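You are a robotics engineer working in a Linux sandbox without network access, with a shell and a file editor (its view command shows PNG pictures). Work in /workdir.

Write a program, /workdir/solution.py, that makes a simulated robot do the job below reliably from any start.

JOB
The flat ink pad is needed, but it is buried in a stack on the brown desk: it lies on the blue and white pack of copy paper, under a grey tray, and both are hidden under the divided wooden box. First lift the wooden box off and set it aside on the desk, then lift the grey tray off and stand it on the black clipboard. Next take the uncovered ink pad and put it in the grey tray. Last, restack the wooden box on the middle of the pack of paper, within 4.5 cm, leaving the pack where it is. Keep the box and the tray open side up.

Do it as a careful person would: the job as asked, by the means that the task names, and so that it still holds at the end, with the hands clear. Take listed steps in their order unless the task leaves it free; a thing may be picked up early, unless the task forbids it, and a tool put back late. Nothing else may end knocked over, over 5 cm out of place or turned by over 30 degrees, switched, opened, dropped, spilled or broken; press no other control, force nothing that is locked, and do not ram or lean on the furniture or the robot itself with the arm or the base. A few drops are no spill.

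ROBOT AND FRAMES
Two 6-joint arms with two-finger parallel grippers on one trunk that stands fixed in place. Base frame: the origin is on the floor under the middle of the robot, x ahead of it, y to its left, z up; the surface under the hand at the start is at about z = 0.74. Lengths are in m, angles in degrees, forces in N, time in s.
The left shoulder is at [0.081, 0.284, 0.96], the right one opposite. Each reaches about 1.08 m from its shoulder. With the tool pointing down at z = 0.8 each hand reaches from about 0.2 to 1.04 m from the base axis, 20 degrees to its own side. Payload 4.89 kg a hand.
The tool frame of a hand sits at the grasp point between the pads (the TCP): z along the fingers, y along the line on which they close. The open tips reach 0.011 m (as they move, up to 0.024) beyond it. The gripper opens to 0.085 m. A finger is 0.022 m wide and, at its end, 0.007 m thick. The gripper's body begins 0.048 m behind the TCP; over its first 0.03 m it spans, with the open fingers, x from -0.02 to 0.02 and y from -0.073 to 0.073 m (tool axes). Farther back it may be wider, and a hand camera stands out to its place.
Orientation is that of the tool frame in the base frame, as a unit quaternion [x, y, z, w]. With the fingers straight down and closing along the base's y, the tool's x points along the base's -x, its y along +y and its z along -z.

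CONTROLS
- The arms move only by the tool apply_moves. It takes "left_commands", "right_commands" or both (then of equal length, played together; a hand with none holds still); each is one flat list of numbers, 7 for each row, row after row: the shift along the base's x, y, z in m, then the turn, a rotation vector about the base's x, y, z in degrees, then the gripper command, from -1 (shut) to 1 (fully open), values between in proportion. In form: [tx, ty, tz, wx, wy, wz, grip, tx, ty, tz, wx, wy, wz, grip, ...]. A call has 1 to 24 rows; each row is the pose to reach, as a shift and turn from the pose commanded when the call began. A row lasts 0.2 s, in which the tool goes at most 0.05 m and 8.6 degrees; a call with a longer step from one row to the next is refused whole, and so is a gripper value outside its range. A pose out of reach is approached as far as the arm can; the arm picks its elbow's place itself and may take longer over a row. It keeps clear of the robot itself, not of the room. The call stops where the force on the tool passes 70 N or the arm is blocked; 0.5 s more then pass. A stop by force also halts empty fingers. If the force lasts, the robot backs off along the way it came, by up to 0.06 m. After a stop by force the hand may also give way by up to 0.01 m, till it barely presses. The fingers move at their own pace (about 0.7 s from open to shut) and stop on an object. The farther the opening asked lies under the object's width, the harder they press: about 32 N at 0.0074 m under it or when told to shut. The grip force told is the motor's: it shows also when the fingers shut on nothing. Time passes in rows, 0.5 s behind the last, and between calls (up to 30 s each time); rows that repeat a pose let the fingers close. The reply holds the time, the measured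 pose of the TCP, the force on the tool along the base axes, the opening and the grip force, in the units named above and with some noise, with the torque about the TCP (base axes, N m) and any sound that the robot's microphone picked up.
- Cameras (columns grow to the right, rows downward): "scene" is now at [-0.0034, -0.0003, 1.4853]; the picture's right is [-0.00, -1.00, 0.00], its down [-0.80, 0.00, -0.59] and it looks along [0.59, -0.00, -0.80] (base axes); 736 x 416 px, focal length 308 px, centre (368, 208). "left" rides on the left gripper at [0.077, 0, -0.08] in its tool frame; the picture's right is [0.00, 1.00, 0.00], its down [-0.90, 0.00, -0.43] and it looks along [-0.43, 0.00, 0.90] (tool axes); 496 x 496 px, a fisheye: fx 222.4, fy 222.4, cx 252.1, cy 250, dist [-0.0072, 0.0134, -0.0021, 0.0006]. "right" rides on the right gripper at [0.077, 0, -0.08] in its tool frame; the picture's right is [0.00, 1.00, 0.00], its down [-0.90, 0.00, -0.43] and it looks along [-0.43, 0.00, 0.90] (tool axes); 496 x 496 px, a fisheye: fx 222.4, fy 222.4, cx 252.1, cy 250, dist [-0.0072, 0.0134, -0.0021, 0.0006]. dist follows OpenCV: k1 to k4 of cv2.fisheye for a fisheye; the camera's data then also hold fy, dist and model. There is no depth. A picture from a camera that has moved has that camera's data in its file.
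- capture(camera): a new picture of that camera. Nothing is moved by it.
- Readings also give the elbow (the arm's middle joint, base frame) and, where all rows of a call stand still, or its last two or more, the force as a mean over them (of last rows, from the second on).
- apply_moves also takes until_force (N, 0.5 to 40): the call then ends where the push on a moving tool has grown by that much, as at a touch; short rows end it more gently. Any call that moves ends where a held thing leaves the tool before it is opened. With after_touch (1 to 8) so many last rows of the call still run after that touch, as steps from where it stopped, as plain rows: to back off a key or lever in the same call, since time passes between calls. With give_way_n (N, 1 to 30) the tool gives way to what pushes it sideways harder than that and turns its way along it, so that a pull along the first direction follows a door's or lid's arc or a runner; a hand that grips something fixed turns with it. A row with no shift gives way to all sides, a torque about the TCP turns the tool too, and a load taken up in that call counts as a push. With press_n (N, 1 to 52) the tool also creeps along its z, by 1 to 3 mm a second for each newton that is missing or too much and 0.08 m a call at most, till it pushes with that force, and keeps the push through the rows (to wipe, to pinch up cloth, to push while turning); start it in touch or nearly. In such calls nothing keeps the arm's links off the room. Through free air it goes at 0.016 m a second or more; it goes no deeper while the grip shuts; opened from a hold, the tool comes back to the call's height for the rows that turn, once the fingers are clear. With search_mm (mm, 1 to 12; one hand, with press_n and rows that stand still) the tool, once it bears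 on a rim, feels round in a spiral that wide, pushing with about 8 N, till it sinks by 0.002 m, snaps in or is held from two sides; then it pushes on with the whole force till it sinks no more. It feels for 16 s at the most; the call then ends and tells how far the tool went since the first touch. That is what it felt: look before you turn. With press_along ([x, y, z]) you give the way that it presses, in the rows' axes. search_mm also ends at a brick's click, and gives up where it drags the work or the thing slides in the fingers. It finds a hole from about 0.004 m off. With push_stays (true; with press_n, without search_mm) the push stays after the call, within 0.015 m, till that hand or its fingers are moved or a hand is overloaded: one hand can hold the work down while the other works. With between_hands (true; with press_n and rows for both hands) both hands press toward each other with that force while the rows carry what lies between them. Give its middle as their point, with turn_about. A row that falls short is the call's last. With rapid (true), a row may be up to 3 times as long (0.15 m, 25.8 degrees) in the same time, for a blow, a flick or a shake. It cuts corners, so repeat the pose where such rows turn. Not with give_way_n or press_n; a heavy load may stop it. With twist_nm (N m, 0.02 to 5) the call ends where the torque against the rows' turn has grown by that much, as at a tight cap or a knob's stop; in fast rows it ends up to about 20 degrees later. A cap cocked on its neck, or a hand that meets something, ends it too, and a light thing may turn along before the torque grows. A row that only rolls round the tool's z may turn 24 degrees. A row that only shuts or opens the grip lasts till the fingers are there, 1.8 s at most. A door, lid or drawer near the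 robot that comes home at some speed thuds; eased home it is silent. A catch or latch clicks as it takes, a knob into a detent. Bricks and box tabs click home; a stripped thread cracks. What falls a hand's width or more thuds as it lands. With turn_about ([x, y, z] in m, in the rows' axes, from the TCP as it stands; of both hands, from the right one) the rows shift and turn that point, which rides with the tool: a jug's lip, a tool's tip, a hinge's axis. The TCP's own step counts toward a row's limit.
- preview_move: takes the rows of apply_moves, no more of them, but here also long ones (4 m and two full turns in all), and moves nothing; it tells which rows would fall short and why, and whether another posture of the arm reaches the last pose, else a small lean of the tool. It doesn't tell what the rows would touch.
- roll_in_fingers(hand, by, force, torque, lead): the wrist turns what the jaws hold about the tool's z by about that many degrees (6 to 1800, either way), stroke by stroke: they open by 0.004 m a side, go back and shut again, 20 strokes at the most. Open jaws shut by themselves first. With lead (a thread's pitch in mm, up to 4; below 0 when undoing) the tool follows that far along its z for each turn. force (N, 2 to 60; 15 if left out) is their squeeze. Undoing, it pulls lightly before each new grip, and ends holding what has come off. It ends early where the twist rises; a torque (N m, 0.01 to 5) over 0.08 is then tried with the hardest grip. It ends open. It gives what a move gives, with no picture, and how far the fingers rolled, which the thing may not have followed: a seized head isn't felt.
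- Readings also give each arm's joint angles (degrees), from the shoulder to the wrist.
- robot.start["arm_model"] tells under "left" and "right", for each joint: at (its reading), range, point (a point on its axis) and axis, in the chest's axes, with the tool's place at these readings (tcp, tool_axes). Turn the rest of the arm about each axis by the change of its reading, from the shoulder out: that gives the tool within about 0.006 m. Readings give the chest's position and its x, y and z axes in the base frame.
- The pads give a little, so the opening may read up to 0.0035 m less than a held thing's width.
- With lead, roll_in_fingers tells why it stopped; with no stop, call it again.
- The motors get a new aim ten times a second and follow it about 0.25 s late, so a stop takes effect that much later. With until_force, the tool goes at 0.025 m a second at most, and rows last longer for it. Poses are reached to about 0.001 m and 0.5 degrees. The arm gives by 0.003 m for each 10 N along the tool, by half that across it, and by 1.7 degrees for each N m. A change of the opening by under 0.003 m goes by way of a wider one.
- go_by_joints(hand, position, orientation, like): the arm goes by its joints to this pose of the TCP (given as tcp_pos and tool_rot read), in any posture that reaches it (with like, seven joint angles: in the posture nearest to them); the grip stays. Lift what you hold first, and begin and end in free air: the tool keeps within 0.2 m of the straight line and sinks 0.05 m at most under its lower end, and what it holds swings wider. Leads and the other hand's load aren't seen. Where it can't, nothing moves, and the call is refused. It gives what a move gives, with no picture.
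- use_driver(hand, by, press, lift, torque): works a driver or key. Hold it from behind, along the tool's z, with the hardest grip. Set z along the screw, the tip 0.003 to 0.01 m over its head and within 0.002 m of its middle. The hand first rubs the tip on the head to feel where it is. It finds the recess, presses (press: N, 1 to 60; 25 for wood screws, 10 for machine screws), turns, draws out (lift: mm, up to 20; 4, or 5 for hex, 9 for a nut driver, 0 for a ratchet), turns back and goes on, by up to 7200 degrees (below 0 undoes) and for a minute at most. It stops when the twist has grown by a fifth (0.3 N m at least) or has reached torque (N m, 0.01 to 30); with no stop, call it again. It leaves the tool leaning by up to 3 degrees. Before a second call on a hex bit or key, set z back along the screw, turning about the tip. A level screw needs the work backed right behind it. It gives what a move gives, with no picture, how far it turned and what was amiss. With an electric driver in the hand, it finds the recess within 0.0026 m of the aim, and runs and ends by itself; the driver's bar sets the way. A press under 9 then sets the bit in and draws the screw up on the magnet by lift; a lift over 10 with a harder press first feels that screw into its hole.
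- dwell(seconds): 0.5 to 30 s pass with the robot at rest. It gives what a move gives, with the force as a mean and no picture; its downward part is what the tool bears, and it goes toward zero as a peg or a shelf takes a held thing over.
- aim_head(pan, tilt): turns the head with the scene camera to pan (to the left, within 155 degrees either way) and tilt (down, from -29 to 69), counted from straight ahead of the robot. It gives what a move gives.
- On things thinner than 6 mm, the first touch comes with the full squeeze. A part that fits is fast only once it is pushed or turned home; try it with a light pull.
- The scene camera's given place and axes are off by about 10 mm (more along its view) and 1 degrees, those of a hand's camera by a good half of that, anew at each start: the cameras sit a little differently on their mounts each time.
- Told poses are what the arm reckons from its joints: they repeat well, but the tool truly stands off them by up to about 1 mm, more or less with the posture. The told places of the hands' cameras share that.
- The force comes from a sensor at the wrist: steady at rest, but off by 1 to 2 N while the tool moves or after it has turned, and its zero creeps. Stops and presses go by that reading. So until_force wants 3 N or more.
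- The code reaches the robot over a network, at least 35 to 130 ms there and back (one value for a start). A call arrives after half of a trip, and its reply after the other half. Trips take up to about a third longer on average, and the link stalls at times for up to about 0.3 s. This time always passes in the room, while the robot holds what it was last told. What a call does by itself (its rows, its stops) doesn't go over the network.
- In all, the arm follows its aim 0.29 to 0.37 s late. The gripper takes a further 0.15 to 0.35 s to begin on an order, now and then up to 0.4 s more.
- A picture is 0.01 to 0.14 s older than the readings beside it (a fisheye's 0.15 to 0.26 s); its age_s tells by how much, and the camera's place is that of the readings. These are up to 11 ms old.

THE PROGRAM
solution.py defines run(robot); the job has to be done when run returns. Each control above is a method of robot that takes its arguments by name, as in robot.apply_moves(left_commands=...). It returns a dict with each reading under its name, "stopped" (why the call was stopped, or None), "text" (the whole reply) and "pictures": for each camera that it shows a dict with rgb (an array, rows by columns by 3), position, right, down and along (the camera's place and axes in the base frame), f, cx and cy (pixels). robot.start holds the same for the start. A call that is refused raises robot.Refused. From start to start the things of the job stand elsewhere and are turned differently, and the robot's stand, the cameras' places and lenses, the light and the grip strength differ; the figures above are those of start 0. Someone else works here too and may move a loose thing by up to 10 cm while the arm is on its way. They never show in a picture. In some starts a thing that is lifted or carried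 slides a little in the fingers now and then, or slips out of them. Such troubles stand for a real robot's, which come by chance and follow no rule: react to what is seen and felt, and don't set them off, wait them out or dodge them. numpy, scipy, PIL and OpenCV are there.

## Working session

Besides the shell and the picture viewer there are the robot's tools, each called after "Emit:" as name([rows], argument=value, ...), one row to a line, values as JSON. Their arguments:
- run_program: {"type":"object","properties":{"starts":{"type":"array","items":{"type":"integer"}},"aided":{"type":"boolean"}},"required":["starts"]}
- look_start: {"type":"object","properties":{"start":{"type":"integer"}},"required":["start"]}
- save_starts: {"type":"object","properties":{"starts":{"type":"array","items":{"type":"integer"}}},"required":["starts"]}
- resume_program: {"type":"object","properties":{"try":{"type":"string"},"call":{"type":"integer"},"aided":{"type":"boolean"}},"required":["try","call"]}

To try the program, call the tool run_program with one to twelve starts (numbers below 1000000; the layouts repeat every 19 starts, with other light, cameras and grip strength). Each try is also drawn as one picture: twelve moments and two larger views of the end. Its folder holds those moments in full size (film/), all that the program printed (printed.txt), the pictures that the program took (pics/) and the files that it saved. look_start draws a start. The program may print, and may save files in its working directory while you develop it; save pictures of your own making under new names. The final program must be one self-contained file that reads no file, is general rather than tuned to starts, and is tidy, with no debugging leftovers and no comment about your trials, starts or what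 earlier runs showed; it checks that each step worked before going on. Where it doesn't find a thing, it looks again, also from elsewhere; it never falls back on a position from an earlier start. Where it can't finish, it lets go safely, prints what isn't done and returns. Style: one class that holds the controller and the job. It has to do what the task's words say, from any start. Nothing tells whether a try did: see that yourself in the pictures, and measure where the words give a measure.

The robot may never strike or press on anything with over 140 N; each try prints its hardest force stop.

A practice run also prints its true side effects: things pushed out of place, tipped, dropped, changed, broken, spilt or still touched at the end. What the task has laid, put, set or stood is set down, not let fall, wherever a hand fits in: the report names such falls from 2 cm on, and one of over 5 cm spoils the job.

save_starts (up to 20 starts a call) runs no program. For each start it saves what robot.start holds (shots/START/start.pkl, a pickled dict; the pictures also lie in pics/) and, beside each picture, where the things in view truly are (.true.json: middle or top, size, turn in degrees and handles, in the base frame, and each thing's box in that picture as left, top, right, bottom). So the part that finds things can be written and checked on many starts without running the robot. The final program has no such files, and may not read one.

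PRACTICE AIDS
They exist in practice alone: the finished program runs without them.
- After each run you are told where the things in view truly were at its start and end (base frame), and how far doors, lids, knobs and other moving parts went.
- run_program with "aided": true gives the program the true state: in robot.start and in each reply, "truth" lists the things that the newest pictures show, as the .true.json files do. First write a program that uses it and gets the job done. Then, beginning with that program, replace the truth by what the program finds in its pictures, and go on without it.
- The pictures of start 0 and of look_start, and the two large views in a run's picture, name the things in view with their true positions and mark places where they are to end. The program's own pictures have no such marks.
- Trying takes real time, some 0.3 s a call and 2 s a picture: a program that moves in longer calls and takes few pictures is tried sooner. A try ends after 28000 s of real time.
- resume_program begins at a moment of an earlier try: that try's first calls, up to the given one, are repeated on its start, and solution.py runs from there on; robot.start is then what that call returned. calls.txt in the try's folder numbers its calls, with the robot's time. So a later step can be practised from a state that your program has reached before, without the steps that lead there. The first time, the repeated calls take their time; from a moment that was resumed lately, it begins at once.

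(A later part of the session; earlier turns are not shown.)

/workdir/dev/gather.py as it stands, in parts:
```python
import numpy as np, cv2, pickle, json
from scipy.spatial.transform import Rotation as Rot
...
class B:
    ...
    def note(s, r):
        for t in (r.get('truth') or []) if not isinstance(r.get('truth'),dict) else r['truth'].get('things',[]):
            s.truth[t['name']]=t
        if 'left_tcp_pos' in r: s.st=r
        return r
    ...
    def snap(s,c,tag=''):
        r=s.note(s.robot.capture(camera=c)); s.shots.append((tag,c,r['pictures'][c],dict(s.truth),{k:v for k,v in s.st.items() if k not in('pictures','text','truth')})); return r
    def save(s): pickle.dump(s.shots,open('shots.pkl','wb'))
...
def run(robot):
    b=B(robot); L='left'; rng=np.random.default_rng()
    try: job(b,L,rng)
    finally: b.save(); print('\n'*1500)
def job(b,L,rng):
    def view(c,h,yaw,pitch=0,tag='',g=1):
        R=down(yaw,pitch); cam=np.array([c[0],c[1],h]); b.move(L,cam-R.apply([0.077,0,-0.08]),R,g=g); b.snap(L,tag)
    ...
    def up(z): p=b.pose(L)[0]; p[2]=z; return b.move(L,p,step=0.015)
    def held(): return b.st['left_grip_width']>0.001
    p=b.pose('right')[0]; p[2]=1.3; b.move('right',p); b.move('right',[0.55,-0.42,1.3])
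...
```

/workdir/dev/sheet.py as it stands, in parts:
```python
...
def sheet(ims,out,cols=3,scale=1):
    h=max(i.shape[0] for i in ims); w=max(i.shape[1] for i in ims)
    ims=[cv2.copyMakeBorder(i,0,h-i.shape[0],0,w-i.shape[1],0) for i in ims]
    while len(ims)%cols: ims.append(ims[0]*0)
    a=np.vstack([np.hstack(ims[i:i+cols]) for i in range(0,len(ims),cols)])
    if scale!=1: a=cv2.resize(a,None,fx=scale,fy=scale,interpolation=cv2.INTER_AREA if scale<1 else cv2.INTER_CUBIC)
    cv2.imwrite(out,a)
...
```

View /workdir/v/t.png

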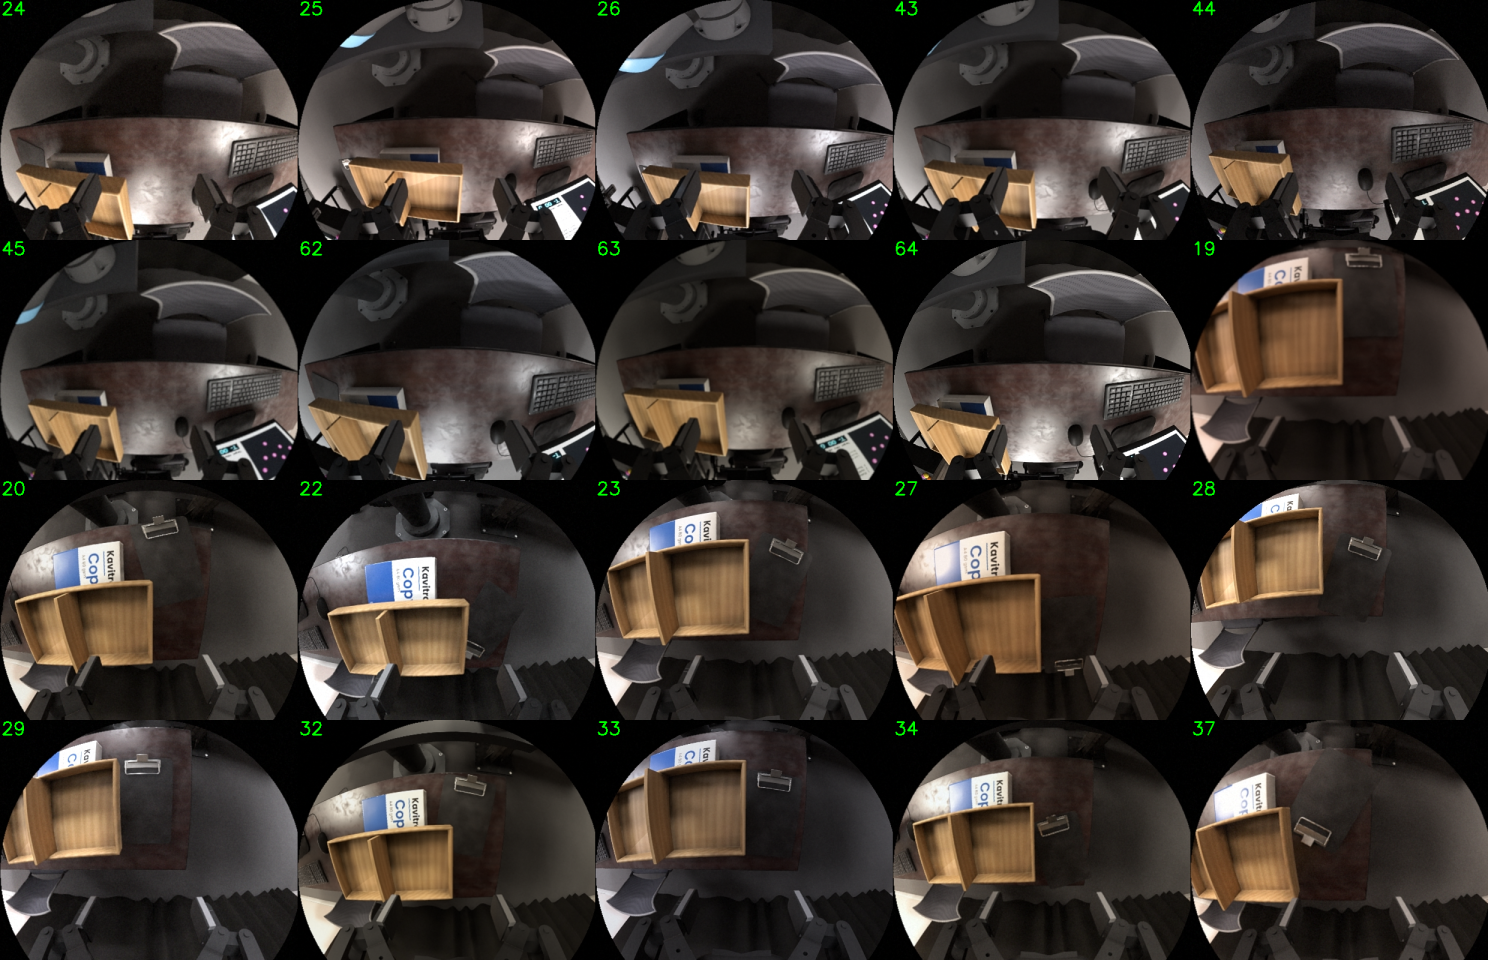

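```bash
cd /workdir; cat > dev/fitbox.py <<'EOF'
import pickle,sys,cv2,glob,numpy as np
from scipy.spatial.transform import Rotation as Rot
from scipy.optimize import least_squares
from scipy import ndimage as ndi
sys.path.insert(0,'dev'); from sheet import sheet
def proj(p,P,m):
    R=np.column_stack([p['right'],p['down'],p['along']]); o=p['position']+R@m[3:6]; R=R@Rot.from_rotvec(m[:3]).as_matrix()
    c=(P-o)@R; r=np.hypot(c[...,0],c[...,1])+1e-9; t=np.arctan2(r,c[...,2]); k=p['dist']; t2=t*t
    d=t*(1+t2*(k[0]+t2*(k[1]+t2*(k[2]+t2*k[3]))))*(1+m[6])
    return np.stack([p['cx']+p['f']*d*c[...,0]/r,p['cy']+p['f']*d*c[...,1]/r],-1)
def cub(D): return [(np.array([0,0,(D[2]-.049)/2]),np.array([D[0],D[1],(D[2]+.049)/2])),(np.array([0,0,0]),np.array([D[3],D[4],D[5]]))]
def outline(D,eye):
    out=[]
    for ci,(c,h) in enumerate(cub(D)):
        for a in range(3):
            b,d=[i for i in range(3) if i!=a]
            for sb in(-1,1):
                for sd in(-1,1):
                    fb=(eye[b]-c[b])*sb>h[b]; fd=(eye[d]-c[d])*sd>h[d]
                    if fb==fd: continue
                    n=max(1,int(2*h[a]/0.006))
                    for t in (np.arange(n)+.5)/n*2-1:
                        u=np.zeros(3); u[a]=t;u[b]=sb;u[d]=sd; P=c+u*h
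                        N=np.cross(np.eye(3)[a],P-eye); N/=np.linalg.norm(N); N*=np.sign(N@(P-c))
                        c2,h2=cub(D)[1-ci]; r=P-eye; t1=(c2-h2-.002-eye)/r; t2=(c2+h2+.002-eye)/r
                        if np.minimum(t1,t2).max()<np.maximum(t1,t2).min(): continue
                        out.append((ci,*u,*N,a))
    return np.array(out)
def pts(D,o):
    cs=cub(D); c=np.array([x[0] for x in cs])[o[:,0].astype(int)]; h=np.array([x[1] for x in cs])[o[:,0].astype(int)]; return c+o[:,1:4]*h
ims=[]
for f in sorted(glob.glob('runs/010*/shots.pkl')):
    S=pickle.load(open(f,'rb'))[:6]; t=S[0][3]['divided box']
    R0=Rot.from_euler('z',t['yaw'],degrees=True)*Rot.from_euler('x',-5.8,degrees=True); c0=np.array(t['centre'])
    x=np.r_[np.zeros(13),0.1,0.18,0.012,0.092,0.004,0.049]; x0=x.copy()
    F=[]
    for s in S:
        im=s[2]['rgb'].astype(np.float32); g=im[430:480,170:330].reshape(-1,3).mean(0); im=im*g.mean()/g
        F.append(((im[...,1]-im[...,2])/(im[...,1]+im[...,2]+20),im[...,0]-im[...,2]))
    print(f,np.round([s[2]['rgb'][430:480,170:330].reshape(-1,3).mean(0)/s[2]['rgb'][430:480,170:330].mean() for s in S[:4]],2).tolist())
    for w in (12,6,2.5,2.5,2.5):
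        M=[]; R=Rot.from_rotvec(x[:3])*R0; c=c0+x[3:6]
        for s,ft in zip(S,F):
            p=s[2]; o=outline(x[13:],R.inv().apply(p['position']-c)); P=pts(x[13:],o)
            uv=proj(p,R.apply(P)+c,x[6:13]); tn=proj(p,R.apply(P+np.eye(3)[o[:,7].astype(int)]*1e-3)+c,x[6:13])-uv; n=tn[:,::-1]*[1,-1]; n/=np.linalg.norm(n,axis=1)[:,None]
            n*=np.sign(((proj(p,R.apply(P+o[:,4:7]*1e-3)+c,x[6:13])-uv)*n).sum(1))[:,None]
            ss=np.arange(-w-3,w+3.01,.25); q=(uv[:,None]+ss[:,None]*n[:,None]).astype(np.float32)
            pr=cv2.remap(np.clip(ft[0],0.05,0.2) if w>3 else np.maximum(ft[1],0),q[...,0],q[...,1],cv2.INTER_LINEAR)
            g=-ndi.gaussian_filter1d(pr,4,order=1,axis=1)[:,12:-12]; k=g.argmax(1); ok=(g.max(1)>0.3*np.median(g.max(1)))&(uv[:,1]<275)&(np.hypot(*(uv-250).T)<235)
            M.append((p,o[ok],(uv+ss[12:-12][k][:,None]*n)[ok],n[ok]))
        def res(x):
            R=Rot.from_rotvec(x[:3])*R0; c=c0+x[3:6]
            return np.concatenate([((proj(p,R.apply(pts(x[13:],o))+c,x[6:13])-tg)*n).sum(1) for p,o,tg,n in M]+[(x-x0)*10])
        r=least_squares(res,x,loss='cauchy',f_scale=0.7,x_scale=0.01); x=r.x
    np.set_printoptions(suppress=True,linewidth=200)
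    print('  rot',np.degrees(x[:3]).round(2),'pos',(x[3:6]*1e3).round(1),'mount',np.degrees(x[6:9]).round(2),(x[9:12]*1e3).round(1),x[12].round(4),'dims',(x[13:]*1e3).round(1),np.median(abs(r.fun)).round(2))
EOF
python3 dev/fitbox.py
```

```text
runs/010_start11/shots.pkl [[1.06, 0.99, 0.96], [1.06, 0.99, 0.95], [1.07, 0.99, 0.94], [1.08, 0.99, 0.93]]
  rot [ 0.24  0.06 -0.22] pos [-0.3  0.2 -0.1] mount [-0.67  0.24 -0.3 ] [ -0.1  -1.6 -11.9] 0.0054 dims [ 98.9 179.    1.5  91.2   3.2  51.2] 0.27
runs/010_start12/shots.pkl [[1.08, 1.0, 0.92], [1.09, 1.0, 0.91], [1.13, 1.0, 0.87], [1.11, 1.0, 0.89]]
  rot [ 0.35 -0.27 -0.21] pos [ 0.6 -0.6  0.2] mount [-0.37 -0.15  0.11] [ 1.8 -0.7  1.2] -0.0034 dims [ 99.1 179.8   3.7  91.2   3.3  52.6] 0.28
runs/010_start17/shots.pkl [[1.1, 1.0, 0.9], [1.08, 1.0, 0.92], [1.14, 1.0, 0.87], [1.12, 1.0, 0.89]]
  rot [ 0.08 -0.76 -0.12] pos [ 2.1 -0.4  1.9] mount [-0.22  0.35  0.55] [ 5.3 -4.3 -3.1] 0.0113 dims [ 98.6 179.7   1.   92.4   3.6  48.6] 0.51
runs/010_start2/shots.pkl [[1.07, 1.01, 0.92], [1.08, 1.01, 0.91], [1.1, 1.01, 0.89], [1.08, 1.01, 0.92]]
  rot [ 0.45  0.29 -0.05] pos [ 1.  -1.4 -2.4] mount [-0.35 -0.02  0.7 ] [  0.1   4.9 -12.7] 0.0054 dims [ 99.1 179.5   3.4  91.5   3.3  52.6] 0.27
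runs/010_start5/shots.pkl [[1.1, 1.0, 0.9], [1.09, 1.0, 0.92], [1.04, 1.0, 0.96], [1.12, 1.0, 0.87]]
  rot [-0.15 -0.42  0.12] pos [-0.8  1.   5.3] mount [-0.94  0.12  0.51] [  2.5   7.2 -13. ] 0.0005 dims [ 98.9 179.6  -3.7  91.6   3.5  45.6] 0.47
runs/010_start7/shots.pkl [[0.98, 1.01, 1.02], [0.99, 1.0, 1.01], [0.96, 1.02, 1.02], [0.98, 1.01, 1.01]]
  rot [-0.27 -0.26 -0.1 ] pos [-1.  -0.  -0.3] mount [-0.2   0.19  0.02] [  1.1 -12.    6.9] -0.0044 dims [ 98.9 179.2   0.8  91.6   3.8  49.4] 0.25/workdir/dev/fitbox.py:25: RuntimeWarning: divide by zero encountered in divide
  c2,h2=cub(D)[1-ci]; r=P-eye; t1=(c2-h2-.002-eye)/r; t2=(c2+h2+.002-eye)/r
```

```bash
cd /workdir; python3 - <<'EOF'
s=open('dev/gather.py').read()
s=s.replace("import numpy as np, cv2, pickle, json","import numpy as np, cv2, pickle, json, time, builtins\ndef print(*a): builtins.print(*a,file=open('log.txt','a'))")
s=s.replace("        r=s.note(s.robot.capture(camera=c));","        time.sleep(0.6); r=s.note(s.robot.capture(camera=c));")
s=s.replace("; print('\\n'*1500)","")
open('dev/gather.py','w').write(s); open('solution.py','w').write(s)
EOF
```

```text
(no output)
```

Emit:
run_program(starts=[19,22,23,24,27,28,29,32,34,37,63,26], aided=true)

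```text
start 19: the program ran to its end; ended at 152 s after 90 calls; force stops 0; side effects: none; picture: runs/012_start19/film.png
truly, at the start (base frame, m): divided box middle [0.555, 0.137, 0.892], turned 0.0 degrees; brown desk middle [0.52, -0.415, 0.37], turned -90.0 degrees; ball tray middle [0.55, 0.132, 0.825], turned 0.0 degrees; clipboard middle [0.437, 0.384, 0.746], turned -176.0 degrees; ream of paper middle [0.5, 0.13, 0.766], turned 0.0 degrees; computer mouse middle [0.479, -0.278, 0.758], turned -78.0 degrees; computer power button middle [0.427, -0.385, 0.817], slid to -0.0 (shut 0.0, open 0.003); clipboard clip middle [0.336, 0.377, 0.751], turned to -0.0 degrees (shut 0.0, open 30.0)
truly, at the end (base frame, m): divided box middle [0.5, 0.129, 0.841], turned -90.0 degrees; brown desk middle [0.52, -0.415, 0.37], turned -90.0 degrees; ball tray middle [0.477, 0.387, 0.761], turned 94.0 degrees; clipboard middle [0.437, 0.384, 0.746], turned -176.0 degrees; ink pad middle [0.477, 0.388, 0.757], turned -86.0 degrees; ream of paper middle [0.5, 0.13, 0.766], turned 0.0 degrees; computer screen middle [0.442, -0.57, 0.964], turned to -0.2 degrees (shut 0.0, open 12.0)
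truly, parts that move: computer power button slides from 0 (shut) to 3 (open) mm: -0 at the start, -0 to -0 on the way, -0 at the end; clipboard clip turns from 0 (shut) to 30 (open) degrees: -0 at the start, -0 to -0 on the way, -0 at the end; computer screen turns from 0 (shut) to 12 (open) degrees: -0.2 at the start, -0.2 to -0.2 on the way, -0.2 at the end

start 22: the program ran to its end; ended at 154 s after 90 calls; force stops 0; side effects: none; picture: runs/012_start22/film.png
truly, at the start (base frame, m): divided box middle [0.605, 0.087, 0.892], turned 0.0 degrees; brown desk middle [0.57, -0.465, 0.37], turned -90.0 degrees; ball tray middle [0.6, 0.082, 0.825], turned 0.0 degrees; clipboard middle [0.615, 0.353, 0.746], turned -28.0 degrees; ream of paper middle [0.55, 0.08, 0.766], turned 0.0 degrees; computer power button middle [0.477, -0.435, 0.817], slid to -0.0 (shut 0.0, open 0.003); computer mouse middle [0.529, -0.328, 0.758], turned -78.0 degrees; clipboard clip middle [0.704, 0.305, 0.751], turned to -0.0 degrees (shut 0.0, open 30.0); computer screen middle [0.492, -0.62, 0.964], turned to -0.2 degrees (shut 0.0, open 12.0); mouse cord middle [0.408, -0.46, 0.751]
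truly, at the end (base frame, m): divided box middle [0.55, 0.08, 0.841], turned -90.0 degrees; brown desk middle [0.57, -0.465, 0.37], turned -90.0 degrees; ball tray middle [0.581, 0.372, 0.761], turned 62.0 degrees; clipboard middle [0.615, 0.353, 0.746], turned -28.0 degrees; ink pad middle [0.581, 0.372, 0.757], turned 62.0 degrees; ream of paper middle [0.55, 0.08, 0.766], turned 0.0 degrees; computer screen middle [0.492, -0.62, 0.964], turned to -0.2 degrees (shut 0.0, open 12.0); clipboard clip middle [0.704, 0.305, 0.751], turned to -0.0 degrees (shut 0.0, open 30.0)
truly, parts that move: computer power button slides from 0 (shut) to 3 (open) mm: -0 at the start, -0 to -0 on the way, -0 at the end; clipboard clip turns from 0 (shut) to 30 (open) degrees: -0 at the start, -0 to -0 on the way, -0 at the end; computer screen turns from 0 (shut) to 12 (open) degrees: -0.2 at the start, -0.2 to -0.2 on the way, -0.2 at the end

start 23: the program ran to its end; ended at 151 s after 90 calls; force stops 0; side effects: none; picture: runs/012_start23/film.png
truly, at the start (base frame, m): divided box middle [0.555, 0.137, 0.892], turned 0.0 degrees; brown desk middle [0.52, -0.415, 0.37], turned -90.0 degrees; ball tray middle [0.55, 0.132, 0.825], turned 0.0 degrees; clipboard middle [0.551, 0.391, 0.746], turned 159.0 degrees; ream of paper middle [0.5, 0.13, 0.766], turned 0.0 degrees; computer mouse middle [0.479, -0.278, 0.758], turned -78.0 degrees; computer power button middle [0.427, -0.385, 0.817], slid to -0.0 (shut 0.0, open 0.003); clipboard clip middle [0.456, 0.426, 0.751], turned to -0.0 degrees (shut 0.0, open 30.0); computer screen middle [0.442, -0.57, 0.964], turned to -0.2 degrees (shut 0.0, open 12.0); mouse cord middle [0.358, -0.41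, 0.751]
truly, at the end (base frame, m): divided box middle [0.501, 0.131, 0.841], turned -90.0 degrees; brown desk middle [0.52, -0.415, 0.37], turned -90.0 degrees; ball tray middle [0.589, 0.377, 0.761], turned -111.0 degrees; clipboard middle [0.551, 0.391, 0.746], turned 159.0 degrees; ink pad middle [0.589, 0.377, 0.757], turned 69.0 degrees; ream of paper middle [0.5, 0.13, 0.766], turned 0.0 degrees; computer screen middle [0.442, -0.57, 0.964], turned to -0.2 degrees (shut 0.0, open 12.0)
truly, parts that move: computer power button slides from 0 (shut) to 3 (open) mm: -0 at the start, -0 to -0 on the way, -0 at the end; clipboard clip turns from 0 (shut) to 30 (open) degrees: -0 at the start, -0 to -0 on the way, -0 at the end; computer screen turns from 0 (shut) to 12 (open) degrees: -0.2 at the start, -0.2 to -0.2 on the way, -0.2 at the end

start 24: the program ran to its end; ended at 158 s after 90 calls; force stops 0; side effects: none; picture: runs/012_start24/film.png
truly, at the start (base frame, m): divided box middle [0.595, 0.313, 0.892], turned -180.0 degrees; brown desk middle [0.63, 0.865, 0.37], turned 90.0 degrees; clipboard middle [0.58, 0.042, 0.746], turned -20.0 degrees; ream of paper middle [0.65, 0.32, 0.766], turned 180.0 degrees; clipboard clip middle [0.675, 0.007, 0.751], turned to -0.0 degrees (shut 0.0, open 30.0); computer mouse middle [0.671, 0.728, 0.758], turned 102.0 degrees
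truly, at the end (base frame, m): divided box middle [0.65, 0.321, 0.841], turned -90.0 degrees; brown desk middle [0.63, 0.865, 0.37], turned 90.0 degrees; ball tray middle [0.541, 0.056, 0.761], turned -110.0 degrees; clipboard middle [0.58, 0.042, 0.746], turned -20.0 degrees; ink pad middle [0.541, 0.055, 0.757], turned -110.0 degrees; ream of paper middle [0.65, 0.32, 0.766], turned 180.0 degrees
truly, parts that move: clipboard clip turns from 0 (shut) to 30 (open) degrees: -0 at the start, -0 to -0 on the way, -0 at the end; computer power button slides from 0 (shut) to 3 (open) mm: -0 at the start, -0 to -0 on the way, -0 at the end; computer screen turns from 0 (shut) to 12 (open) degrees: -0.2 at the start, -0.2 to -0.2 on the way, -0.2 at the end

start 27: the program ran to its end; ended at 158 s after 90 calls; force stops 0; side effects: none; picture: runs/012_start27/film.png
truly, at the start (base frame, m): divided box middle [0.555, 0.137, 0.892], turned 0.0 degrees; brown desk middle [0.52, -0.415, 0.37], turned -90.0 degrees; ball tray middle [0.55, 0.132, 0.825], turned 0.0 degrees; clipboard middle [0.646, 0.397, 0.746], turned 6.0 degrees; ream of paper middle [0.5, 0.13, 0.766], turned 0.0 degrees; clipboard clip middle [0.746, 0.408, 0.751], turned to -0.0 degrees (shut 0.0, open 30.0); computer mouse middle [0.479, -0.278, 0.758], turned -78.0 degrees; computer power button middle [0.427, -0.385, 0.817], slid to -0.0 (shut 0.0, open 0.003); computer screen middle [0.442, -0.57, 0.964], turned to -0.2 degrees (shut 0.0, open 12.0)
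truly, at the end (base frame, m): divided box middle [0.5, 0.131, 0.841], turned -90.0 degrees; brown desk middle [0.52, -0.415, 0.37], turned -90.0 degrees; ball tray middle [0.608, 0.393, 0.761], turned 96.0 degrees; clipboard middle [0.646, 0.397, 0.746], turned 6.0 degrees; ink pad middle [0.609, 0.392, 0.757], turned -84.0 degrees; ream of paper middle [0.5, 0.13, 0.766], turned 0.0 degrees; computer screen middle [0.442, -0.57, 0.964], turned to -0.2 degrees (shut 0.0, open 12.0)
truly, parts that move: clipboard clip turns from 0 (shut) to 30 (open) degrees: -0 at the start, -0 to -0 on the way, -0 at the end; computer power button slides from 0 (shut) to 3 (open) mm: -0 at the start, -0 to -0 on the way, -0 at the end; computer screen turns from 0 (shut) to 12 (open) degrees: -0.2 at the start, -0.2 to -0.2 on the way, -0.2 at the end

start 28: the program ran to its end; ended at 157 s after 90 calls; force stops 0; side effects: none; picture: runs/012_start28/film.png
truly, at the start (base frame, m): divided box middle [0.555, 0.137, 0.892], turned 0.0 degrees; brown desk middle [0.52, -0.415, 0.37], turned -90.0 degrees; ball tray middle [0.55, 0.132, 0.825], turned 0.0 degrees; clipboard middle [0.629, 0.396, 0.746], turned 162.0 degrees; ream of paper middle [0.5, 0.13, 0.766], turned 0.0 degrees; computer mouse middle [0.479, -0.278, 0.758], turned -78.0 degrees; clipboard clip middle [0.532, 0.427, 0.751], turned to -0.0 degrees (shut 0.0, open 30.0); computer power button middle [0.427, -0.385, 0.817], slid to -0.0 (shut 0.0, open 0.003)
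truly, at the end (base frame, m): divided box middle [0.5, 0.13, 0.841], turned -90.0 degrees; brown desk middle [0.52, -0.415, 0.37], turned -90.0 degrees; ball tray middle [0.667, 0.384, 0.761], turned 72.0 degrees; clipboard middle [0.629, 0.396, 0.746], turned 162.0 degrees; ink pad middle [0.667, 0.385, 0.757], turned 72.0 degrees; ream of paper middle [0.5, 0.13, 0.766], turned 0.0 degrees; computer screen middle [0.442, -0.57, 0.964], turned to -0.2 degrees (shut 0.0, open 12.0)
truly, parts that move: clipboard clip turns from 0 (shut) to 30 (open) degrees: -0 at the start, -0 to -0 on the way, -0 at the end; computer power button slides from 0 (shut) to 3 (open) mm: -0 at the start, -0 to -0 on the way, -0 at the end; computer screen turns from 0 (shut) to 12 (open) degrees: -0.2 at the start, -0.2 to -0.2 on the way, -0.2 at the end

start 29: the program ran to its end; ended at 148 s after 90 calls; force stops 0; side effects: none; picture: runs/012_start29/film.png
truly, at the start (base frame, m): divided box middle [0.605, 0.087, 0.892], turned 0.0 degrees; brown desk middle [0.57, -0.465, 0.37], turned -90.0 degrees; ball tray middle [0.6, 0.082, 0.825], turned 0.0 degrees; clipboard middle [0.585, 0.306, 0.746], turned 180.0 degrees; ream of paper middle [0.55, 0.08, 0.766], turned 0.0 degrees; computer mouse middle [0.529, -0.328, 0.758], turned -78.0 degrees; computer power button middle [0.477, -0.435, 0.817], slid to -0.0 (shut 0.0, open 0.003); clipboard clip middle [0.484, 0.307, 0.751], turned to -0.0 degrees (shut 0.0, open 30.0); mouse cord middle [0.408, -0.46, 0.751]; computer screen middle [0.492, -0.62, 0.964], turned to -0.2 degrees (shut 0.0, open 12.0)
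truly, at the end (base frame, m): divided box middle [0.551, 0.08, 0.841], turned -90.0 degrees; brown desk middle [0.57, -0.465, 0.37], turned -90.0 degrees; ball tray middle [0.626, 0.306, 0.761], turned 90.0 degrees; clipboard middle [0.585, 0.306, 0.746], turned 180.0 degrees; ink pad middle [0.627, 0.307, 0.757], turned -90.0 degrees; ream of paper middle [0.55, 0.08, 0.766], turned 0.0 degrees; computer screen middle [0.492, -0.62, 0.964], turned to -0.2 degrees (shut 0.0, open 12.0)
truly, parts that move: computer power button slides from 0 (shut) to 3 (open) mm: -0 at the start, -0 to -0 on the way, -0 at the end; clipboard clip turns from 0 (shut) to 30 (open) degrees: -0 at the start, -0 to -0 on the way, -0 at the end; computer screen turns from 0 (shut) to 12 (open) degrees: -0.2 at the start, -0.2 to -0.2 on the way, -0.2 at the end

start 32: the program ran to its end; ended at 155 s after 90 calls; force stops 0; side effects: none; picture: runs/012_start32/film.png
truly, at the start (base frame, m): divided box middle [0.555, 0.087, 0.892], turned 0.0 degrees; brown desk middle [0.52, -0.465, 0.37], turned -90.0 degrees; ball tray middle [0.55, 0.082, 0.825], turned 0.0 degrees; clipboard middle [0.436, 0.307, 0.746], turned 170.0 degrees; ream of paper middle [0.5, 0.08, 0.766], turned 0.0 degrees; clipboard clip middle [0.336, 0.324, 0.751], turned to -0.0 degrees (shut 0.0, open 30.0); computer mouse middle [0.479, -0.328, 0.758], turned -78.0 degrees; computer power button middle [0.427, -0.435, 0.817], slid to -0.0 (shut 0.0, open 0.003); computer screen middle [0.442, -0.62, 0.964], turned to -0.2 degrees (shut 0.0, open 12.0)
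truly, at the end (base frame, m): divided box middle [0.5, 0.081, 0.841], turned -90.0 degrees; brown desk middle [0.52, -0.465, 0.37], turned -90.0 degrees; ball tray middle [0.476, 0.301, 0.761], turned -100.0 degrees; clipboard middle [0.436, 0.307, 0.746], turned 170.0 degrees; ink pad middle [0.476, 0.3, 0.757], turned 81.0 degrees; ream of paper middle [0.5, 0.08, 0.766], turned 0.0 degrees; computer screen middle [0.442, -0.62, 0.964], turned to -0.2 degrees (shut 0.0, open 12.0)
truly, parts that move: clipboard clip turns from 0 (shut) to 30 (open) degrees: -0 at the start, -0 to -0 on the way, -0 at the end; computer power button slides from 0 (shut) to 3 (open) mm: -0 at the start, -0 to -0 on the way, -0 at the end; computer screen turns from 0 (shut) to 12 (open) degrees: -0.2 at the start, -0.2 to -0.2 on the way, -0.2 at the end

start 34: the program ran to its end; ended at 150 s after 90 calls; force stops 0; side effects: none; picture: runs/012_start34/film.png
truly, at the start (base frame, m): divided box middle [0.555, 0.137, 0.892], turned 0.0 degrees; brown desk middle [0.52, -0.415, 0.37], turned -90.0 degrees; ball tray middle [0.55, 0.132, 0.825], turned 0.0 degrees; clipboard middle [0.62, 0.401, 0.746], turned -161.0 degrees; ream of paper middle [0.5, 0.13, 0.766], turned 0.0 degrees; clipboard clip middle [0.524, 0.369, 0.751], turned to -0.0 degrees (shut 0.0, open 30.0); computer mouse middle [0.479, -0.278, 0.758], turned -78.0 degrees; computer power button middle [0.427, -0.385, 0.817], slid to -0.0 (shut 0.0, open 0.003)
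truly, at the end (base frame, m): divided box middle [0.5, 0.13, 0.841], turned -90.0 degrees; brown desk middle [0.52, -0.415, 0.37], turned -90.0 degrees; ball tray middle [0.659, 0.415, 0.761], turned 109.0 degrees; clipboard middle [0.62, 0.401, 0.746], turned -161.0 degrees; ink pad middle [0.659, 0.414, 0.757], turned -71.0 degrees; ream of paper middle [0.5, 0.13, 0.766], turned 0.0 degrees; computer screen middle [0.442, -0.57, 0.964], turned to -0.2 degrees (shut 0.0, open 12.0); clipboard clip middle [0.524, 0.369, 0.751], turned to -0.0 degrees (shut 0.0, open 30.0)
truly, parts that move: clipboard clip turns from 0 (shut) to 30 (open) degrees: -0 at the start, -0 to -0 on the way, -0 at the end; computer power button slides from 0 (shut) to 3 (open) mm: -0 at the start, -0 to -0 on the way, -0 at the end; computer screen turns from 0 (shut) to 12 (open) degrees: -0.2 at the start, -0.2 to -0.2 on the way, -0.2 at the end

start 37: the program ran to its end; ended at 155 s after 90 calls; force stops 0; side effects: none; picture: runs/012_start37/film.png
truly, at the start (base frame, m): divided box middle [0.605, 0.087, 0.892], turned 0.0 degrees; brown desk middle [0.57, -0.465, 0.37], turned -90.0 degrees; ball tray middle [0.6, 0.082, 0.825], turned 0.0 degrees; clipboard middle [0.485, 0.34, 0.746], turned -30.0 degrees; ream of paper middle [0.55, 0.08, 0.766], turned 0.0 degrees; clipboard clip middle [0.573, 0.29, 0.751], turned to -0.0 degrees (shut 0.0, open 30.0); computer mouse middle [0.529, -0.328, 0.758], turned -78.0 degrees; computer power button middle [0.477, -0.435, 0.817], slid to -0.0 (shut 0.0, open 0.003)
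truly, at the end (base frame, m): divided box middle [0.551, 0.08, 0.841], turned -90.0 degrees; brown desk middle [0.57, -0.465, 0.37], turned -90.0 degrees; ball tray middle [0.451, 0.36, 0.761], turned 60.0 degrees; clipboard middle [0.485, 0.34, 0.746], turned -30.0 degrees; ink pad middle [0.451, 0.36, 0.757], turned 59.0 degrees; ream of paper middle [0.55, 0.08, 0.766], turned 0.0 degrees; computer screen middle [0.492, -0.62, 0.964], turned to -0.2 degrees (shut 0.0, open 12.0); clipboard clip middle [0.573, 0.29, 0.751], turned to -0.0 degrees (shut 0.0, open 30.0)
truly, parts that move: clipboard clip turns from 0 (shut) to 30 (open) degrees: -0 at the start, -0 to -0 on the way, -0 at the end; computer power button slides from 0 (shut) to 3 (open) mm: -0 at the start, -0 to -0 on the way, -0 at the end; computer screen turns from 0 (shut) to 12 (open) degrees: -0.2 at the start, -0.2 to -0.2 on the way, -0.2 at the end

start 63: the program ran to its end; ended at 153 s after 90 calls; force stops 0; side effects: ink pad was dropped, not set down; ink pad was let fall 8 cm into its place; picture: runs/012_start63/film.png
truly, at the start (base frame, m): divided box middle [0.595, 0.313, 0.892], turned -180.0 degrees; brown desk middle [0.63, 0.865, 0.37], turned 90.0 degrees; clipboard middle [0.679, 0.02, 0.746], turned -173.0 degrees; ream of paper middle [0.65, 0.32, 0.766], turned 180.0 degrees; clipboard clip middle [0.579, 0.008, 0.751], turned to -0.0 degrees (shut 0.0, open 30.0); computer mouse middle [0.671, 0.728, 0.758], turned 102.0 degrees
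truly, at the end (base frame, m): divided box middle [0.651, 0.32, 0.841], turned -90.0 degrees; brown desk middle [0.63, 0.865, 0.37], turned 90.0 degrees; ball tray middle [0.72, 0.025, 0.761], turned -83.0 degrees; clipboard middle [0.679, 0.02, 0.746], turned -173.0 degrees; ink pad middle [0.703, 0.023, 0.757], turned 97.0 degrees; ream of paper middle [0.65, 0.32, 0.766], turned 180.0 degrees
truly, parts that move: clipboard clip turns from 0 (shut) to 30 (open) degrees: -0 at the start, -0 to -0 on the way, -0 at the end; computer power button slides from 0 (shut) to 3 (open) mm: -0 at the start, -0 to -0 on the way, -0 at the end; computer screen turns from 0 (shut) to 12 (open) degrees: -0.2 at the start, -0.2 to -0.2 on the way, -0.2 at the end

start 26: the program ran to its end; ended at 163 s after 90 calls; force stops 0; side effects: none; picture: runs/012_start26/film.png
truly, at the start (base frame, m): divided box middle [0.595, 0.313, 0.892], turned -180.0 degrees; brown desk middle [0.63, 0.865, 0.37], turned 90.0 degrees; clipboard middle [0.692, 0.042, 0.746], turned 174.0 degrees; ream of paper middle [0.65, 0.32, 0.766], turned 180.0 degrees; clipboard clip middle [0.592, 0.054, 0.751], turned to -0.0 degrees (shut 0.0, open 30.0)
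truly, at the end (base frame, m): divided box middle [0.65, 0.319, 0.841], turned -90.0 degrees; brown desk middle [0.63, 0.865, 0.37], turned 90.0 degrees; ball tray middle [0.734, 0.037, 0.761], turned -96.0 degrees; clipboard middle [0.692, 0.042, 0.746], turned 174.0 degrees; ink pad middle [0.735, 0.037, 0.757], turned -96.0 degrees; ream of paper middle [0.65, 0.32, 0.766], turned 180.0 degrees
truly, parts that move: clipboard clip turns from 0 (shut) to 30 (open) degrees: -0 at the start, -0 to -0 on the way, -0 at the end; computer power button slides from 0 (shut) to 3 (open) mm: -0 at the start, -0 to -0 on the way, -0 at the end; computer screen turns from 0 (shut) to 12 (open) degrees: -0.2 at the start, -0.2 to -0.2 on the way, -0.2 at the end
```

```bash
cd /workdir; grep -H -E "SLIP|blocked|short" runs/011*/log.txt | cut -c1-250
```

```text
grep: runs/011*/log.txt: No such file or directory
```

```bash
cd /workdir; cat > dev/v1_core.py <<'EOF'
"""Digs the ink pad out of its stack and restacks the wooden box.

The box is set aside on the desk, the tray is stood on the clipboard, the pad is put in the tray
and the box goes onto the middle of the pack of paper. One arm does all of it. Things are found
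by fitting their known shapes to the pictures of that arm's hand camera.

Poses are 4 x 4 matrices in the base frame, with a thing's origin in its middle. Lengths are in
metres and angles in degrees.
"""
import itertools
import time
from types import SimpleNamespace

import cv2
import numpy as np
from numpy.linalg import inv, norm
from scipy import ndimage
from scipy.optimize import least_squares
from scipy.spatial.transform import Rotation

DESK_Z = 0.74

# Solid shapes, as blocks given by (middle, half size).
BOX = (((0, 0, -0.024), (0.099, 0.1793, 0.025)), ((0, 0, 0), (0.0917, 0.0036, 0.049)))
TRAY = (((0, 0, 0), (0.08, 0.11, 0.0175)),)
PAD = (((0, 0, 0), (0.055, 0.072, 0.008)),)
PACK = (((0, 0, 0), (0.15, 0.106, 0.026)),)
BOARD = (((0, 0, 0), (0.13, 0.085, 0.002)),)


# ---------------------------------------------------------------- geometry

def frame(position=(0, 0, 0), yaw=0.0, pitch=0.0):
    pose = np.eye(4)
    pose[:3, :3] = Rotation.from_euler("ZY", [yaw, pitch], degrees=True).as_matrix()
    pose[:3, 3] = position
    return pose


def nudge(change):
    """The pose for a shift followed by a rotation vector in radians."""
    pose = np.eye(4)
    pose[:3, :3] = cv2.Rodrigues(np.asarray(change[3:6], float))[0]
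    pose[:3, 3] = change[:3]
    return pose


def transform(pose, points):
    return np.asarray(points) @ pose[:3, :3].T + pose[:3, 3]


def wrap(angle, period=360):
    return (angle + period / 2) % period - period / 2


def yaw_of(pose):
    """The turn about the vertical, read from the y axis so that it also serves for the tool."""
    return np.degrees(np.arctan2(-pose[0, 1], pose[1, 1]))


def tilt_of(pose):
    return np.degrees(np.arccos(np.clip(pose[2, 2], -1, 1)))


def distance(a, b):
    """How far apart two poses are, seen from above."""
    return norm(a[:2, 3] - b[:2, 3])


def block_points(block, count=2):
    grid = np.array(list(itertools.product(np.linspace(-1, 1, count), repeat=3)))
    return block[0] + grid * block[1]


# ---------------------------------------------------------------- pictures

def make_view(picture, mount, gain):
    """A white-balanced picture with its camera; mount corrects the camera's told place."""
    told = frame(picture["position"])
    told[:3, :3] = np.column_stack([picture["right"], picture["down"], picture["along"]])
    rgb = picture["rgb"].astype(np.float32) * np.float32(gain)
    usable = np.ones(rgb.shape[:2], np.uint8)
    fisheye = picture.get("model") == "fisheye"
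    if fisheye:
        rows, columns = np.indices(usable.shape)
        usable[np.hypot(columns - picture["cx"], rows - picture["cy"]) > 0.485 * len(usable)] = 0
    return SimpleNamespace(
        rgb=rgb, usable=usable, camera=told @ mount, dist=picture["dist"] if fisheye else None,
        focal=np.array([picture["f"], picture.get("fy", picture["f"])]),
        centre=np.array([picture["cx"], picture["cy"]]))


def project(view, points):
    local = (np.asarray(points) - view.camera[:3, 3]) @ view.camera[:3, :3]
    if view.dist is None:
        scale = 1 / np.maximum(local[..., 2], 1e-3)
    else:
        radius = np.hypot(local[..., 0], local[..., 1]) + 1e-9
        angle = np.arctan2(radius, local[..., 2])
        scale = angle * np.polyval([*view.dist[::-1], 1], angle ** 2) / radius
    return view.centre + view.focal * local[..., :2] * scale[..., None]


def sample(image, pixels):
    return cv2.remap(image, pixels.astype(np.float32), None, cv2.INTER_LINEAR)


def without(view, pose, shape, margin=0.004):
    """The view with the part that a known thing covers marked as unusable."""
    usable = view.usable.copy()
    for middle, half in shape:
        points = transform(pose, block_points((middle, np.add(half, margin)), 5))
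        cv2.fillConvexPoly(usable, cv2.convexHull(np.int32(project(view, points).round())), 0)
    return SimpleNamespace(**{**vars(view), "usable": usable})


def plan(view, plane, reach, cell):
    """The picture's pixels for a square grid on a plane: columns along its x, rows along its y."""
    steps = np.arange(-round(reach / cell), round(reach / cell) + 1) * cell
    x, y = np.meshgrid(steps, steps)
    return project(view, transform(plane, np.dstack([x, y, 0 * x]))).astype(np.float32)


def woodness(rgb):
    green, blue = rgb[..., 1], rgb[..., 2]
    return np.clip(((green - blue) / (green + blue + 20) - 0.05) / 0.15, 0, 1)


def warmth(rgb):
    return np.maximum(rgb[..., 0] - rgb[..., 2], 0) / 80


def redness(rgb):
    red, green = rgb[..., 0], rgb[..., 1]
    return (red - green) / (red + green + 10)


def lightness(rgb):
    return np.log(rgb.mean(axis=-1) + 10)


# ---------------------------------------------------------------- fitting shapes to edges

def silhouette(shape, eye):
    """Points on the outline that a shape has from the eye, with tangents and outward directions."""
    found = []
    for block, axis, side_a, side_b in itertools.product(shape, range(3), (-1, 1), (-1, 1)):
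        middle, half = np.array(block)
        corner = np.insert([side_a, side_b], axis, 0)
        if np.count_nonzero((eye - middle) * corner > half) != 1:
            continue
        along = np.eye(3)[axis]
        steps = np.linspace(-1, 1, int(half[axis] / 0.003) + 3)[1:-1, None]
        points = middle + (corner + steps * along) * half
        outward = np.cross(along, points - eye)
        outward *= np.sign(outward @ (corner * half))[:, None]
        clear = np.ones(len(points), bool)
        for other in shape:
            if other is not block:
                bounds = other[0] + np.outer([-1, 1], np.add(other[1], 0.002))
                hits = (bounds[:, None] - eye) / (points - eye + 1e-12)
                clear &= hits.min(axis=0).max(axis=1) > hits.max(axis=0).min(axis=1)
        found.append(np.stack([points, 0 * points + along, outward])[:, clear])
    return np.concatenate(found, axis=1)


def rectangle(middle, half_x, half_y, corner, spacing=0.005):
    """Points on the straight sides of a level rectangle, with tangents and outward directions."""
    found = []
    for outward in np.array([[1, 0, 0], [-1, 0, 0], [0, 1, 0], [0, -1, 0]]):
        along = abs(outward[[1, 0, 2]])
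        length = along @ (half_x, half_y, 0) - corner
        steps = np.linspace(-length, length, int(2 * length / spacing) + 1)[:, None]
        points = middle + outward * (half_x, half_y, 0) + steps * along
        found.append(np.stack([points, 0 * points + along, 0 * points + outward]))
    return np.concatenate(found, axis=1)


def match_edges(view, pose, outline, image, least, reach):
    """Looks across an outline, within reach pixels, for a step in the image of at least least.

    In a one-channel image the step has to fall outwards; in a colour image it may go either way.
    Returns the outline's points that have one, its pixels and directions, and how many were seen.
    """
    points, along, outward = outline
    pixels = project(view, transform(pose, points))
    across = (project(view, transform(pose, points + 1e-3 * along)) - pixels)[:, ::-1] * (1, -1)
    away = project(view, transform(pose, points + 1e-3 * outward)) - pixels
    across *= (np.sign((across * away).sum(axis=1)) / (norm(across, axis=1) + 1e-9))[:, None]
    offsets = np.arange(-reach - 3, reach + 3.1, 0.25)
    lines = pixels[:, None] + offsets[:, None] * across[:, None]
    step = -10 * ndimage.gaussian_filter1d(sample(image, lines), 4, axis=1, order=1)
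    if step.ndim == 3:
        step = norm(step, axis=2)
    usable = ndimage.minimum_filter1d(sample(view.usable, lines), 13, axis=1)
    step = (step * usable * (1 - 0.3 * (offsets / reach) ** 2))[:, 12:-12]
    seen = usable[:, len(offsets) // 2] > 0
    good = seen & (step.max(axis=1) > least)
    targets = pixels + offsets[12:-12][step.argmax(axis=1), None] * across
    return points[good], targets[good], across[good], np.count_nonzero(seen)


def edge_errors(view, pose, match):
    points, targets, across, _ = match
    return ((project(view, transform(pose, points)) - targets) * across).sum(axis=1)


def fit_pose(views, pose, edges, reaches, lift=0.05, lean=20):
    """Fits a thing's edges to the views, within ever fewer pixels.

    lift and lean say about how far its height and tilt may stray from those of the given pose.
    Returns the pose and the share of the outline that lies on an edge in the pictures.
    """
    change = np.zeros(6)
    slack = np.array([0.1, 0.1, lift, np.radians(lean), np.radians(lean), 1.0])
    for reach in reaches:
        now = pose @ nudge(change)
        outlines = [(view, edge) for view in views for edge in edges(view, now, reach)]
        matches = [(view, match_edges(view, now, *edge, reach)) for view, edge in outlines]

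        def errors(x):
            moved = pose @ nudge(x)
            misses = np.concatenate([edge_errors(view, moved, match) for view, match in matches])
            return np.concatenate([soften(misses, reach), 2 * x / slack])

        change = least_squares(errors, change, x_scale=0.01, max_nfev=15).x
    pose = pose @ nudge(change)
    hits = sum(np.count_nonzero(abs(edge_errors(view, pose, match)) < 1.5) for view, match in matches)
    seen = sum(match[3] for _, match in matches)
    return pose, hits / max(seen, 0.6 * sum(edge[0].shape[1] for _, edge in outlines))


def soften(misses, reach):
    """Shrinks large pixel errors, so that wrongly matched edges count for little."""
    scale = max(0.7, reach / 4)
    return np.sign(misses) * np.sqrt(np.log1p((misses / scale) ** 2))


def box_edges(view, pose, reach):
    outline = silhouette(BOX, (inv(pose) @ view.camera)[:3, 3])
    return [(outline, woodness(view.rgb) if reach > 3 else warmth(view.rgb), 0.12)]


def fit_mount(views, box):
    """Finds how the hand camera sits on its mount from views of the box from different sides.

    Returns the correction of the camera's place and the share of the outlines that agree with it.
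    """
    change = np.zeros(12)
    slack = np.array([0.1] * 3 + [1.0] * 3 + [0.008] * 3 + [0.012] * 3)

    def mounted(x):
        return [SimpleNamespace(**{**vars(view), "camera": view.camera @ nudge(x[6:])}) for view in views]

    for reach in (16, 8, 4, 2.5, 2.5):
        now = box @ nudge(change)
        matches = [match_edges(view, now, *box_edges(view, now, reach)[0], reach) for view in mounted(change)]

        def misses(x):
            pairs = zip(mounted(x), matches)
            return np.concatenate([edge_errors(view, box @ nudge(x), match) for view, match in pairs])

        change = least_squares(lambda x: np.concatenate([soften(misses(x), reach), 2 * x / slack]),
                               change, x_scale=0.01, max_nfev=20).x
    hits = np.count_nonzero(abs(misses(change)) < 1.5)
    return nudge(change[6:]), hits / max(1, sum(match[3] for match in matches))
EOF
cat > dev/data.py <<'EOF'
import pickle,sys,cv2,glob,os,numpy as np
sys.path.insert(0,'/workdir/dev'); from sheet import sheet
np.set_printoptions(suppress=True,linewidth=200)
for _f in sorted(glob.glob('/workdir/dev/v[12]_*.py')): exec(compile(open(_f).read(),_f,'exec'))
FILES=sorted(glob.glob('/workdir/runs/01[02]_*/shots.pkl'))
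def name(f): return f.split('_start')[1].split('/')[0]
def tpose(t,z=None):
    T=frame(t['centre'],t['yaw'])
    if t['tilt'] in (5,6) and t['centre'][2]>0.82: T=T@nudge([0,0,0,np.radians(-5.8),0,0])
    if t['name']=='clipboard': T[2,3]=0.742
    return T
def tool(st):
    T=frame(st['left_tcp_pos']); T[:3,:3]=Rotation.from_quat(st['left_tool_rot']).as_matrix(); return T
def gshape(w):
    tip=0.011 if w>0.083 else 0.024
    return (((0,w/2+0.004,tip-0.02),(0.011,0.004,0.02)),((0,-w/2-0.004,tip-0.02),(0.011,0.004,0.02)),((0,0,tip-0.085),(0.02,0.075,0.05)))
def gain_of(S):
    g=np.mean([s[2]['rgb'][430:480,170:330].reshape(-1,3).mean(0) for s in S],0); return g.mean()/g
def mk(s,mount,gain,m=0.003): return without(make_view(s[2],mount,gain),tool(s[4]),gshape(s[4]['left_grip_width']),m)
def load(f):
    S=pickle.load(open(f,'rb')); cf=f.replace('/runs/','/dev/cal_').replace('/shots','')
    if not os.path.exists(cf):
        g=gain_of(S[:6]); pickle.dump((fit_mount([mk(s,np.eye(4),g,0.012) for s in S[:6]],tpose(S[0][3]['divided box']))[0],g),open(cf,'wb'))
    m,g=pickle.load(open(cf,'rb'))
    return [(s[0],mk(s,m,g),{k:tpose(t) for k,t in s[3].items() if 'yaw' in t},s) for s in S if s[1]=='left']
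def perr(T,G,per=180): return np.r_[(T[:3,3]-G[:3,3])*1e3,wrap(yaw_of(T)-yaw_of(G),per),tilt_of(inv(G)@T)].round(1)
EOF
cat > dev/t_cal.py <<'EOF'
from data import *
for f in FILES:
    S=pickle.load(open(f,'rb')); g=gain_of(S[:6]); G=tpose(S[0][3]['divided box']); t0=time.time()
    m,q=fit_mount([mk(s,np.eye(4),g,0.012) for s in S[:6]],G); t1=time.time()
    T,q2=fit_pose([mk(S[5],m,g)],G,box_edges,(8,4,2.5,2.5))
    s=[s for s in S if s[0]=='boxdown'][0]; G2=tpose(s[3]['divided box']); T2,q3=fit_pose([mk(s,m,g)],G2,box_edges,(8,4,2.5,2.5))
    print(name(f),(m[:3,3]*1e3).round(1),round(q,2),perr(T,G),round(q2,2),perr(T2,G2),round(q3,2),round(t1-t0,1))
EOF
python3 dev/t_cal.py; cat > dev/t_shape.py <<'EOF'
from data import *
acc={}
ims=[]
for f in FILES[6:]:
    D=load(f)
    for tag,n,dz,k in (('clip','clipboard',0.002,1),('clip','clipboard',0.007,1),('tray','ball tray',0.0175,1),('tray','ball tray',-0.0125,1),('pad','ink pad',0.006,1),('ream','ream of paper',0.026,0)):
        _,v,t,_=[d for d in D if d[0]==tag][k]
        acc.setdefault((tag,dz),[]).append(sample(v.rgb,plan(v,t[n]@frame((0,0,dz)),0.16 if tag!='pad' else 0.08,0.16/240 if tag!='pad' else 0.08/240)))
for (tag,dz),a in acc.items():
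    im=(255*np.clip(np.mean(a,0)/255,0,1)**0.7).astype(np.uint8)[:,:,::-1].copy(); sp=15 if tag!='pad' else 30
    for i in range(0,481,sp):
        L=12 if (i-240)%(sp*5)==0 else 5; cv2.line(im,(i,240-L),(i,240),(0,255,0)); cv2.line(im,(240-L,i),(240,i),(0,255,0))
    ims.append(im)
sheet(ims,'v/t.png',3); pickle.dump({k:np.mean(a,0) for k,a in acc.items()},open('dev/mean.pkl','wb'))
EOF
python3 dev/t_shape.py
```

```text
11 [  0.   -2.7 -10.2] 1.0 [-0.8  1.  -0.5 -0.3  0.7] 1.0 [-1.5  0.   0.7 -0.5  0.6] 1.0 1.1
12 [ 2.  -1.8  0.1] 1.0 [ 0.   0.3  2.6 -0.3  0.9] 1.0 [ 1.   1.3  3.1 -0.8  1. ] 1.0 0.7
17 [ 6.8 -6.6  3.3] 0.96 [ 2.5  0.4 -1.9 -0.   1.1] 1.0 [ 0.6 -1.4 -0.5 -1.   1.2] 1.0 0.7
2 [  0.6   3.8 -10.7] 1.0 [ 1.1 -0.4 -1.  -0.   0.4] 1.0 [-0.2 -1.2  0.5 -0.6  1. ] 1.0 0.8
5 [  3.1   8.5 -12.3] 1.0 [-0.6  1.7  0.4  0.1  0.4] 1.0 [-0.8  1.7  1.7 -0.2  0.9] 1.0 0.8
7 [  1.2 -11.1   5. ] 0.99 [-1.3 -0.  -0.  -0.1  0.3] 1.0 [-1.3 -1.5  0.6 -0.2  0.9] 1.0 0.9
19 [7.  1.6 5.2] 0.98 [1.5 1.1 0.8 0.1 0.2] 1.0 [ 0.8  0.7  2.5 -0.3  0.9] 1.0 0.8
22 [ 0.9 -5.5  9.4] 1.0 [-0.2 -0.2 -0.6 -0.   0.1] 1.0 [ 0.4 -0.6  0.3 -0.2  0.2] 1.0 1.3
23 [-2.1 -1.9 -5. ] 1.0 [ 1.  -0.8 -1.5  0.   0.1] 1.0 [ 0.8 -1.  -0.6 -0.3  0.3] 1.0 1.0
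24 [2.4 0.9 2.2] 0.99 [-2.8 -1.2 -1.2  0.1  0.4] 1.0 [-2.1 -3.6 -0.2 -0.3  1.1] 0.98 0.8
26 [-1.2  4.2 -1.4] 1.0 [-2.  -0.5 -1.4 -0.   0.1] 1.0 [-1.1 -2.1 -0.6 -0.6  1.4] 0.98 0.8
27 [ 6.7  0.4 -2.3] 0.98 [ 0.3  1.2 -1.6  0.1  0.2] 1.0 [-0.2  0.4  0.  -0.4  1.2] 1.0 0.7
28 [ 4.8  4.9 11.9] 0.99 [ 1.3 -0.2 -2.5  0.1  0.3] 1.0 [ 0.6  0.5 -3.3 -0.7  1. ] 0.91 0.7
29 [ 4.5 -1.3 -1.8] 1.0 [ 1.3 -0.9 -0.9 -0.1  0.2] 1.0 [ 2.8 -1.6  1.  -0.2  0.3] 1.0 0.7
32 [ 5.9  1.3 -3.2] 1.0 [ 0.3  1.5 -1.2  0.1  0.2] 1.0 [-0.   1.4 -0.7 -0.1  0.5] 1.0 1.0
34 [-1.9  1.5 -4.8] 0.99 [ 1.8 -0.1 -1.   0.   0.2] 1.0 [ 0.6 -0.3 -0.3 -0.4  0.9] 0.99 0.7
37 [-3.3 -1.7 -4.3] 1.0 [ 0.4  0.2 -1.9 -0.   0.2] 1.0 [-0.9  0.1 -1.8 -0.6  0.9] 0.99 1.1
63 [ 1.2 -3.2 -7. ] 0.97 [-2.2 -1.7  0.7  0.   0.4] 0.99 [-1.2 -3.9  2.  -0.4  1.1] 0.93 1.0
```

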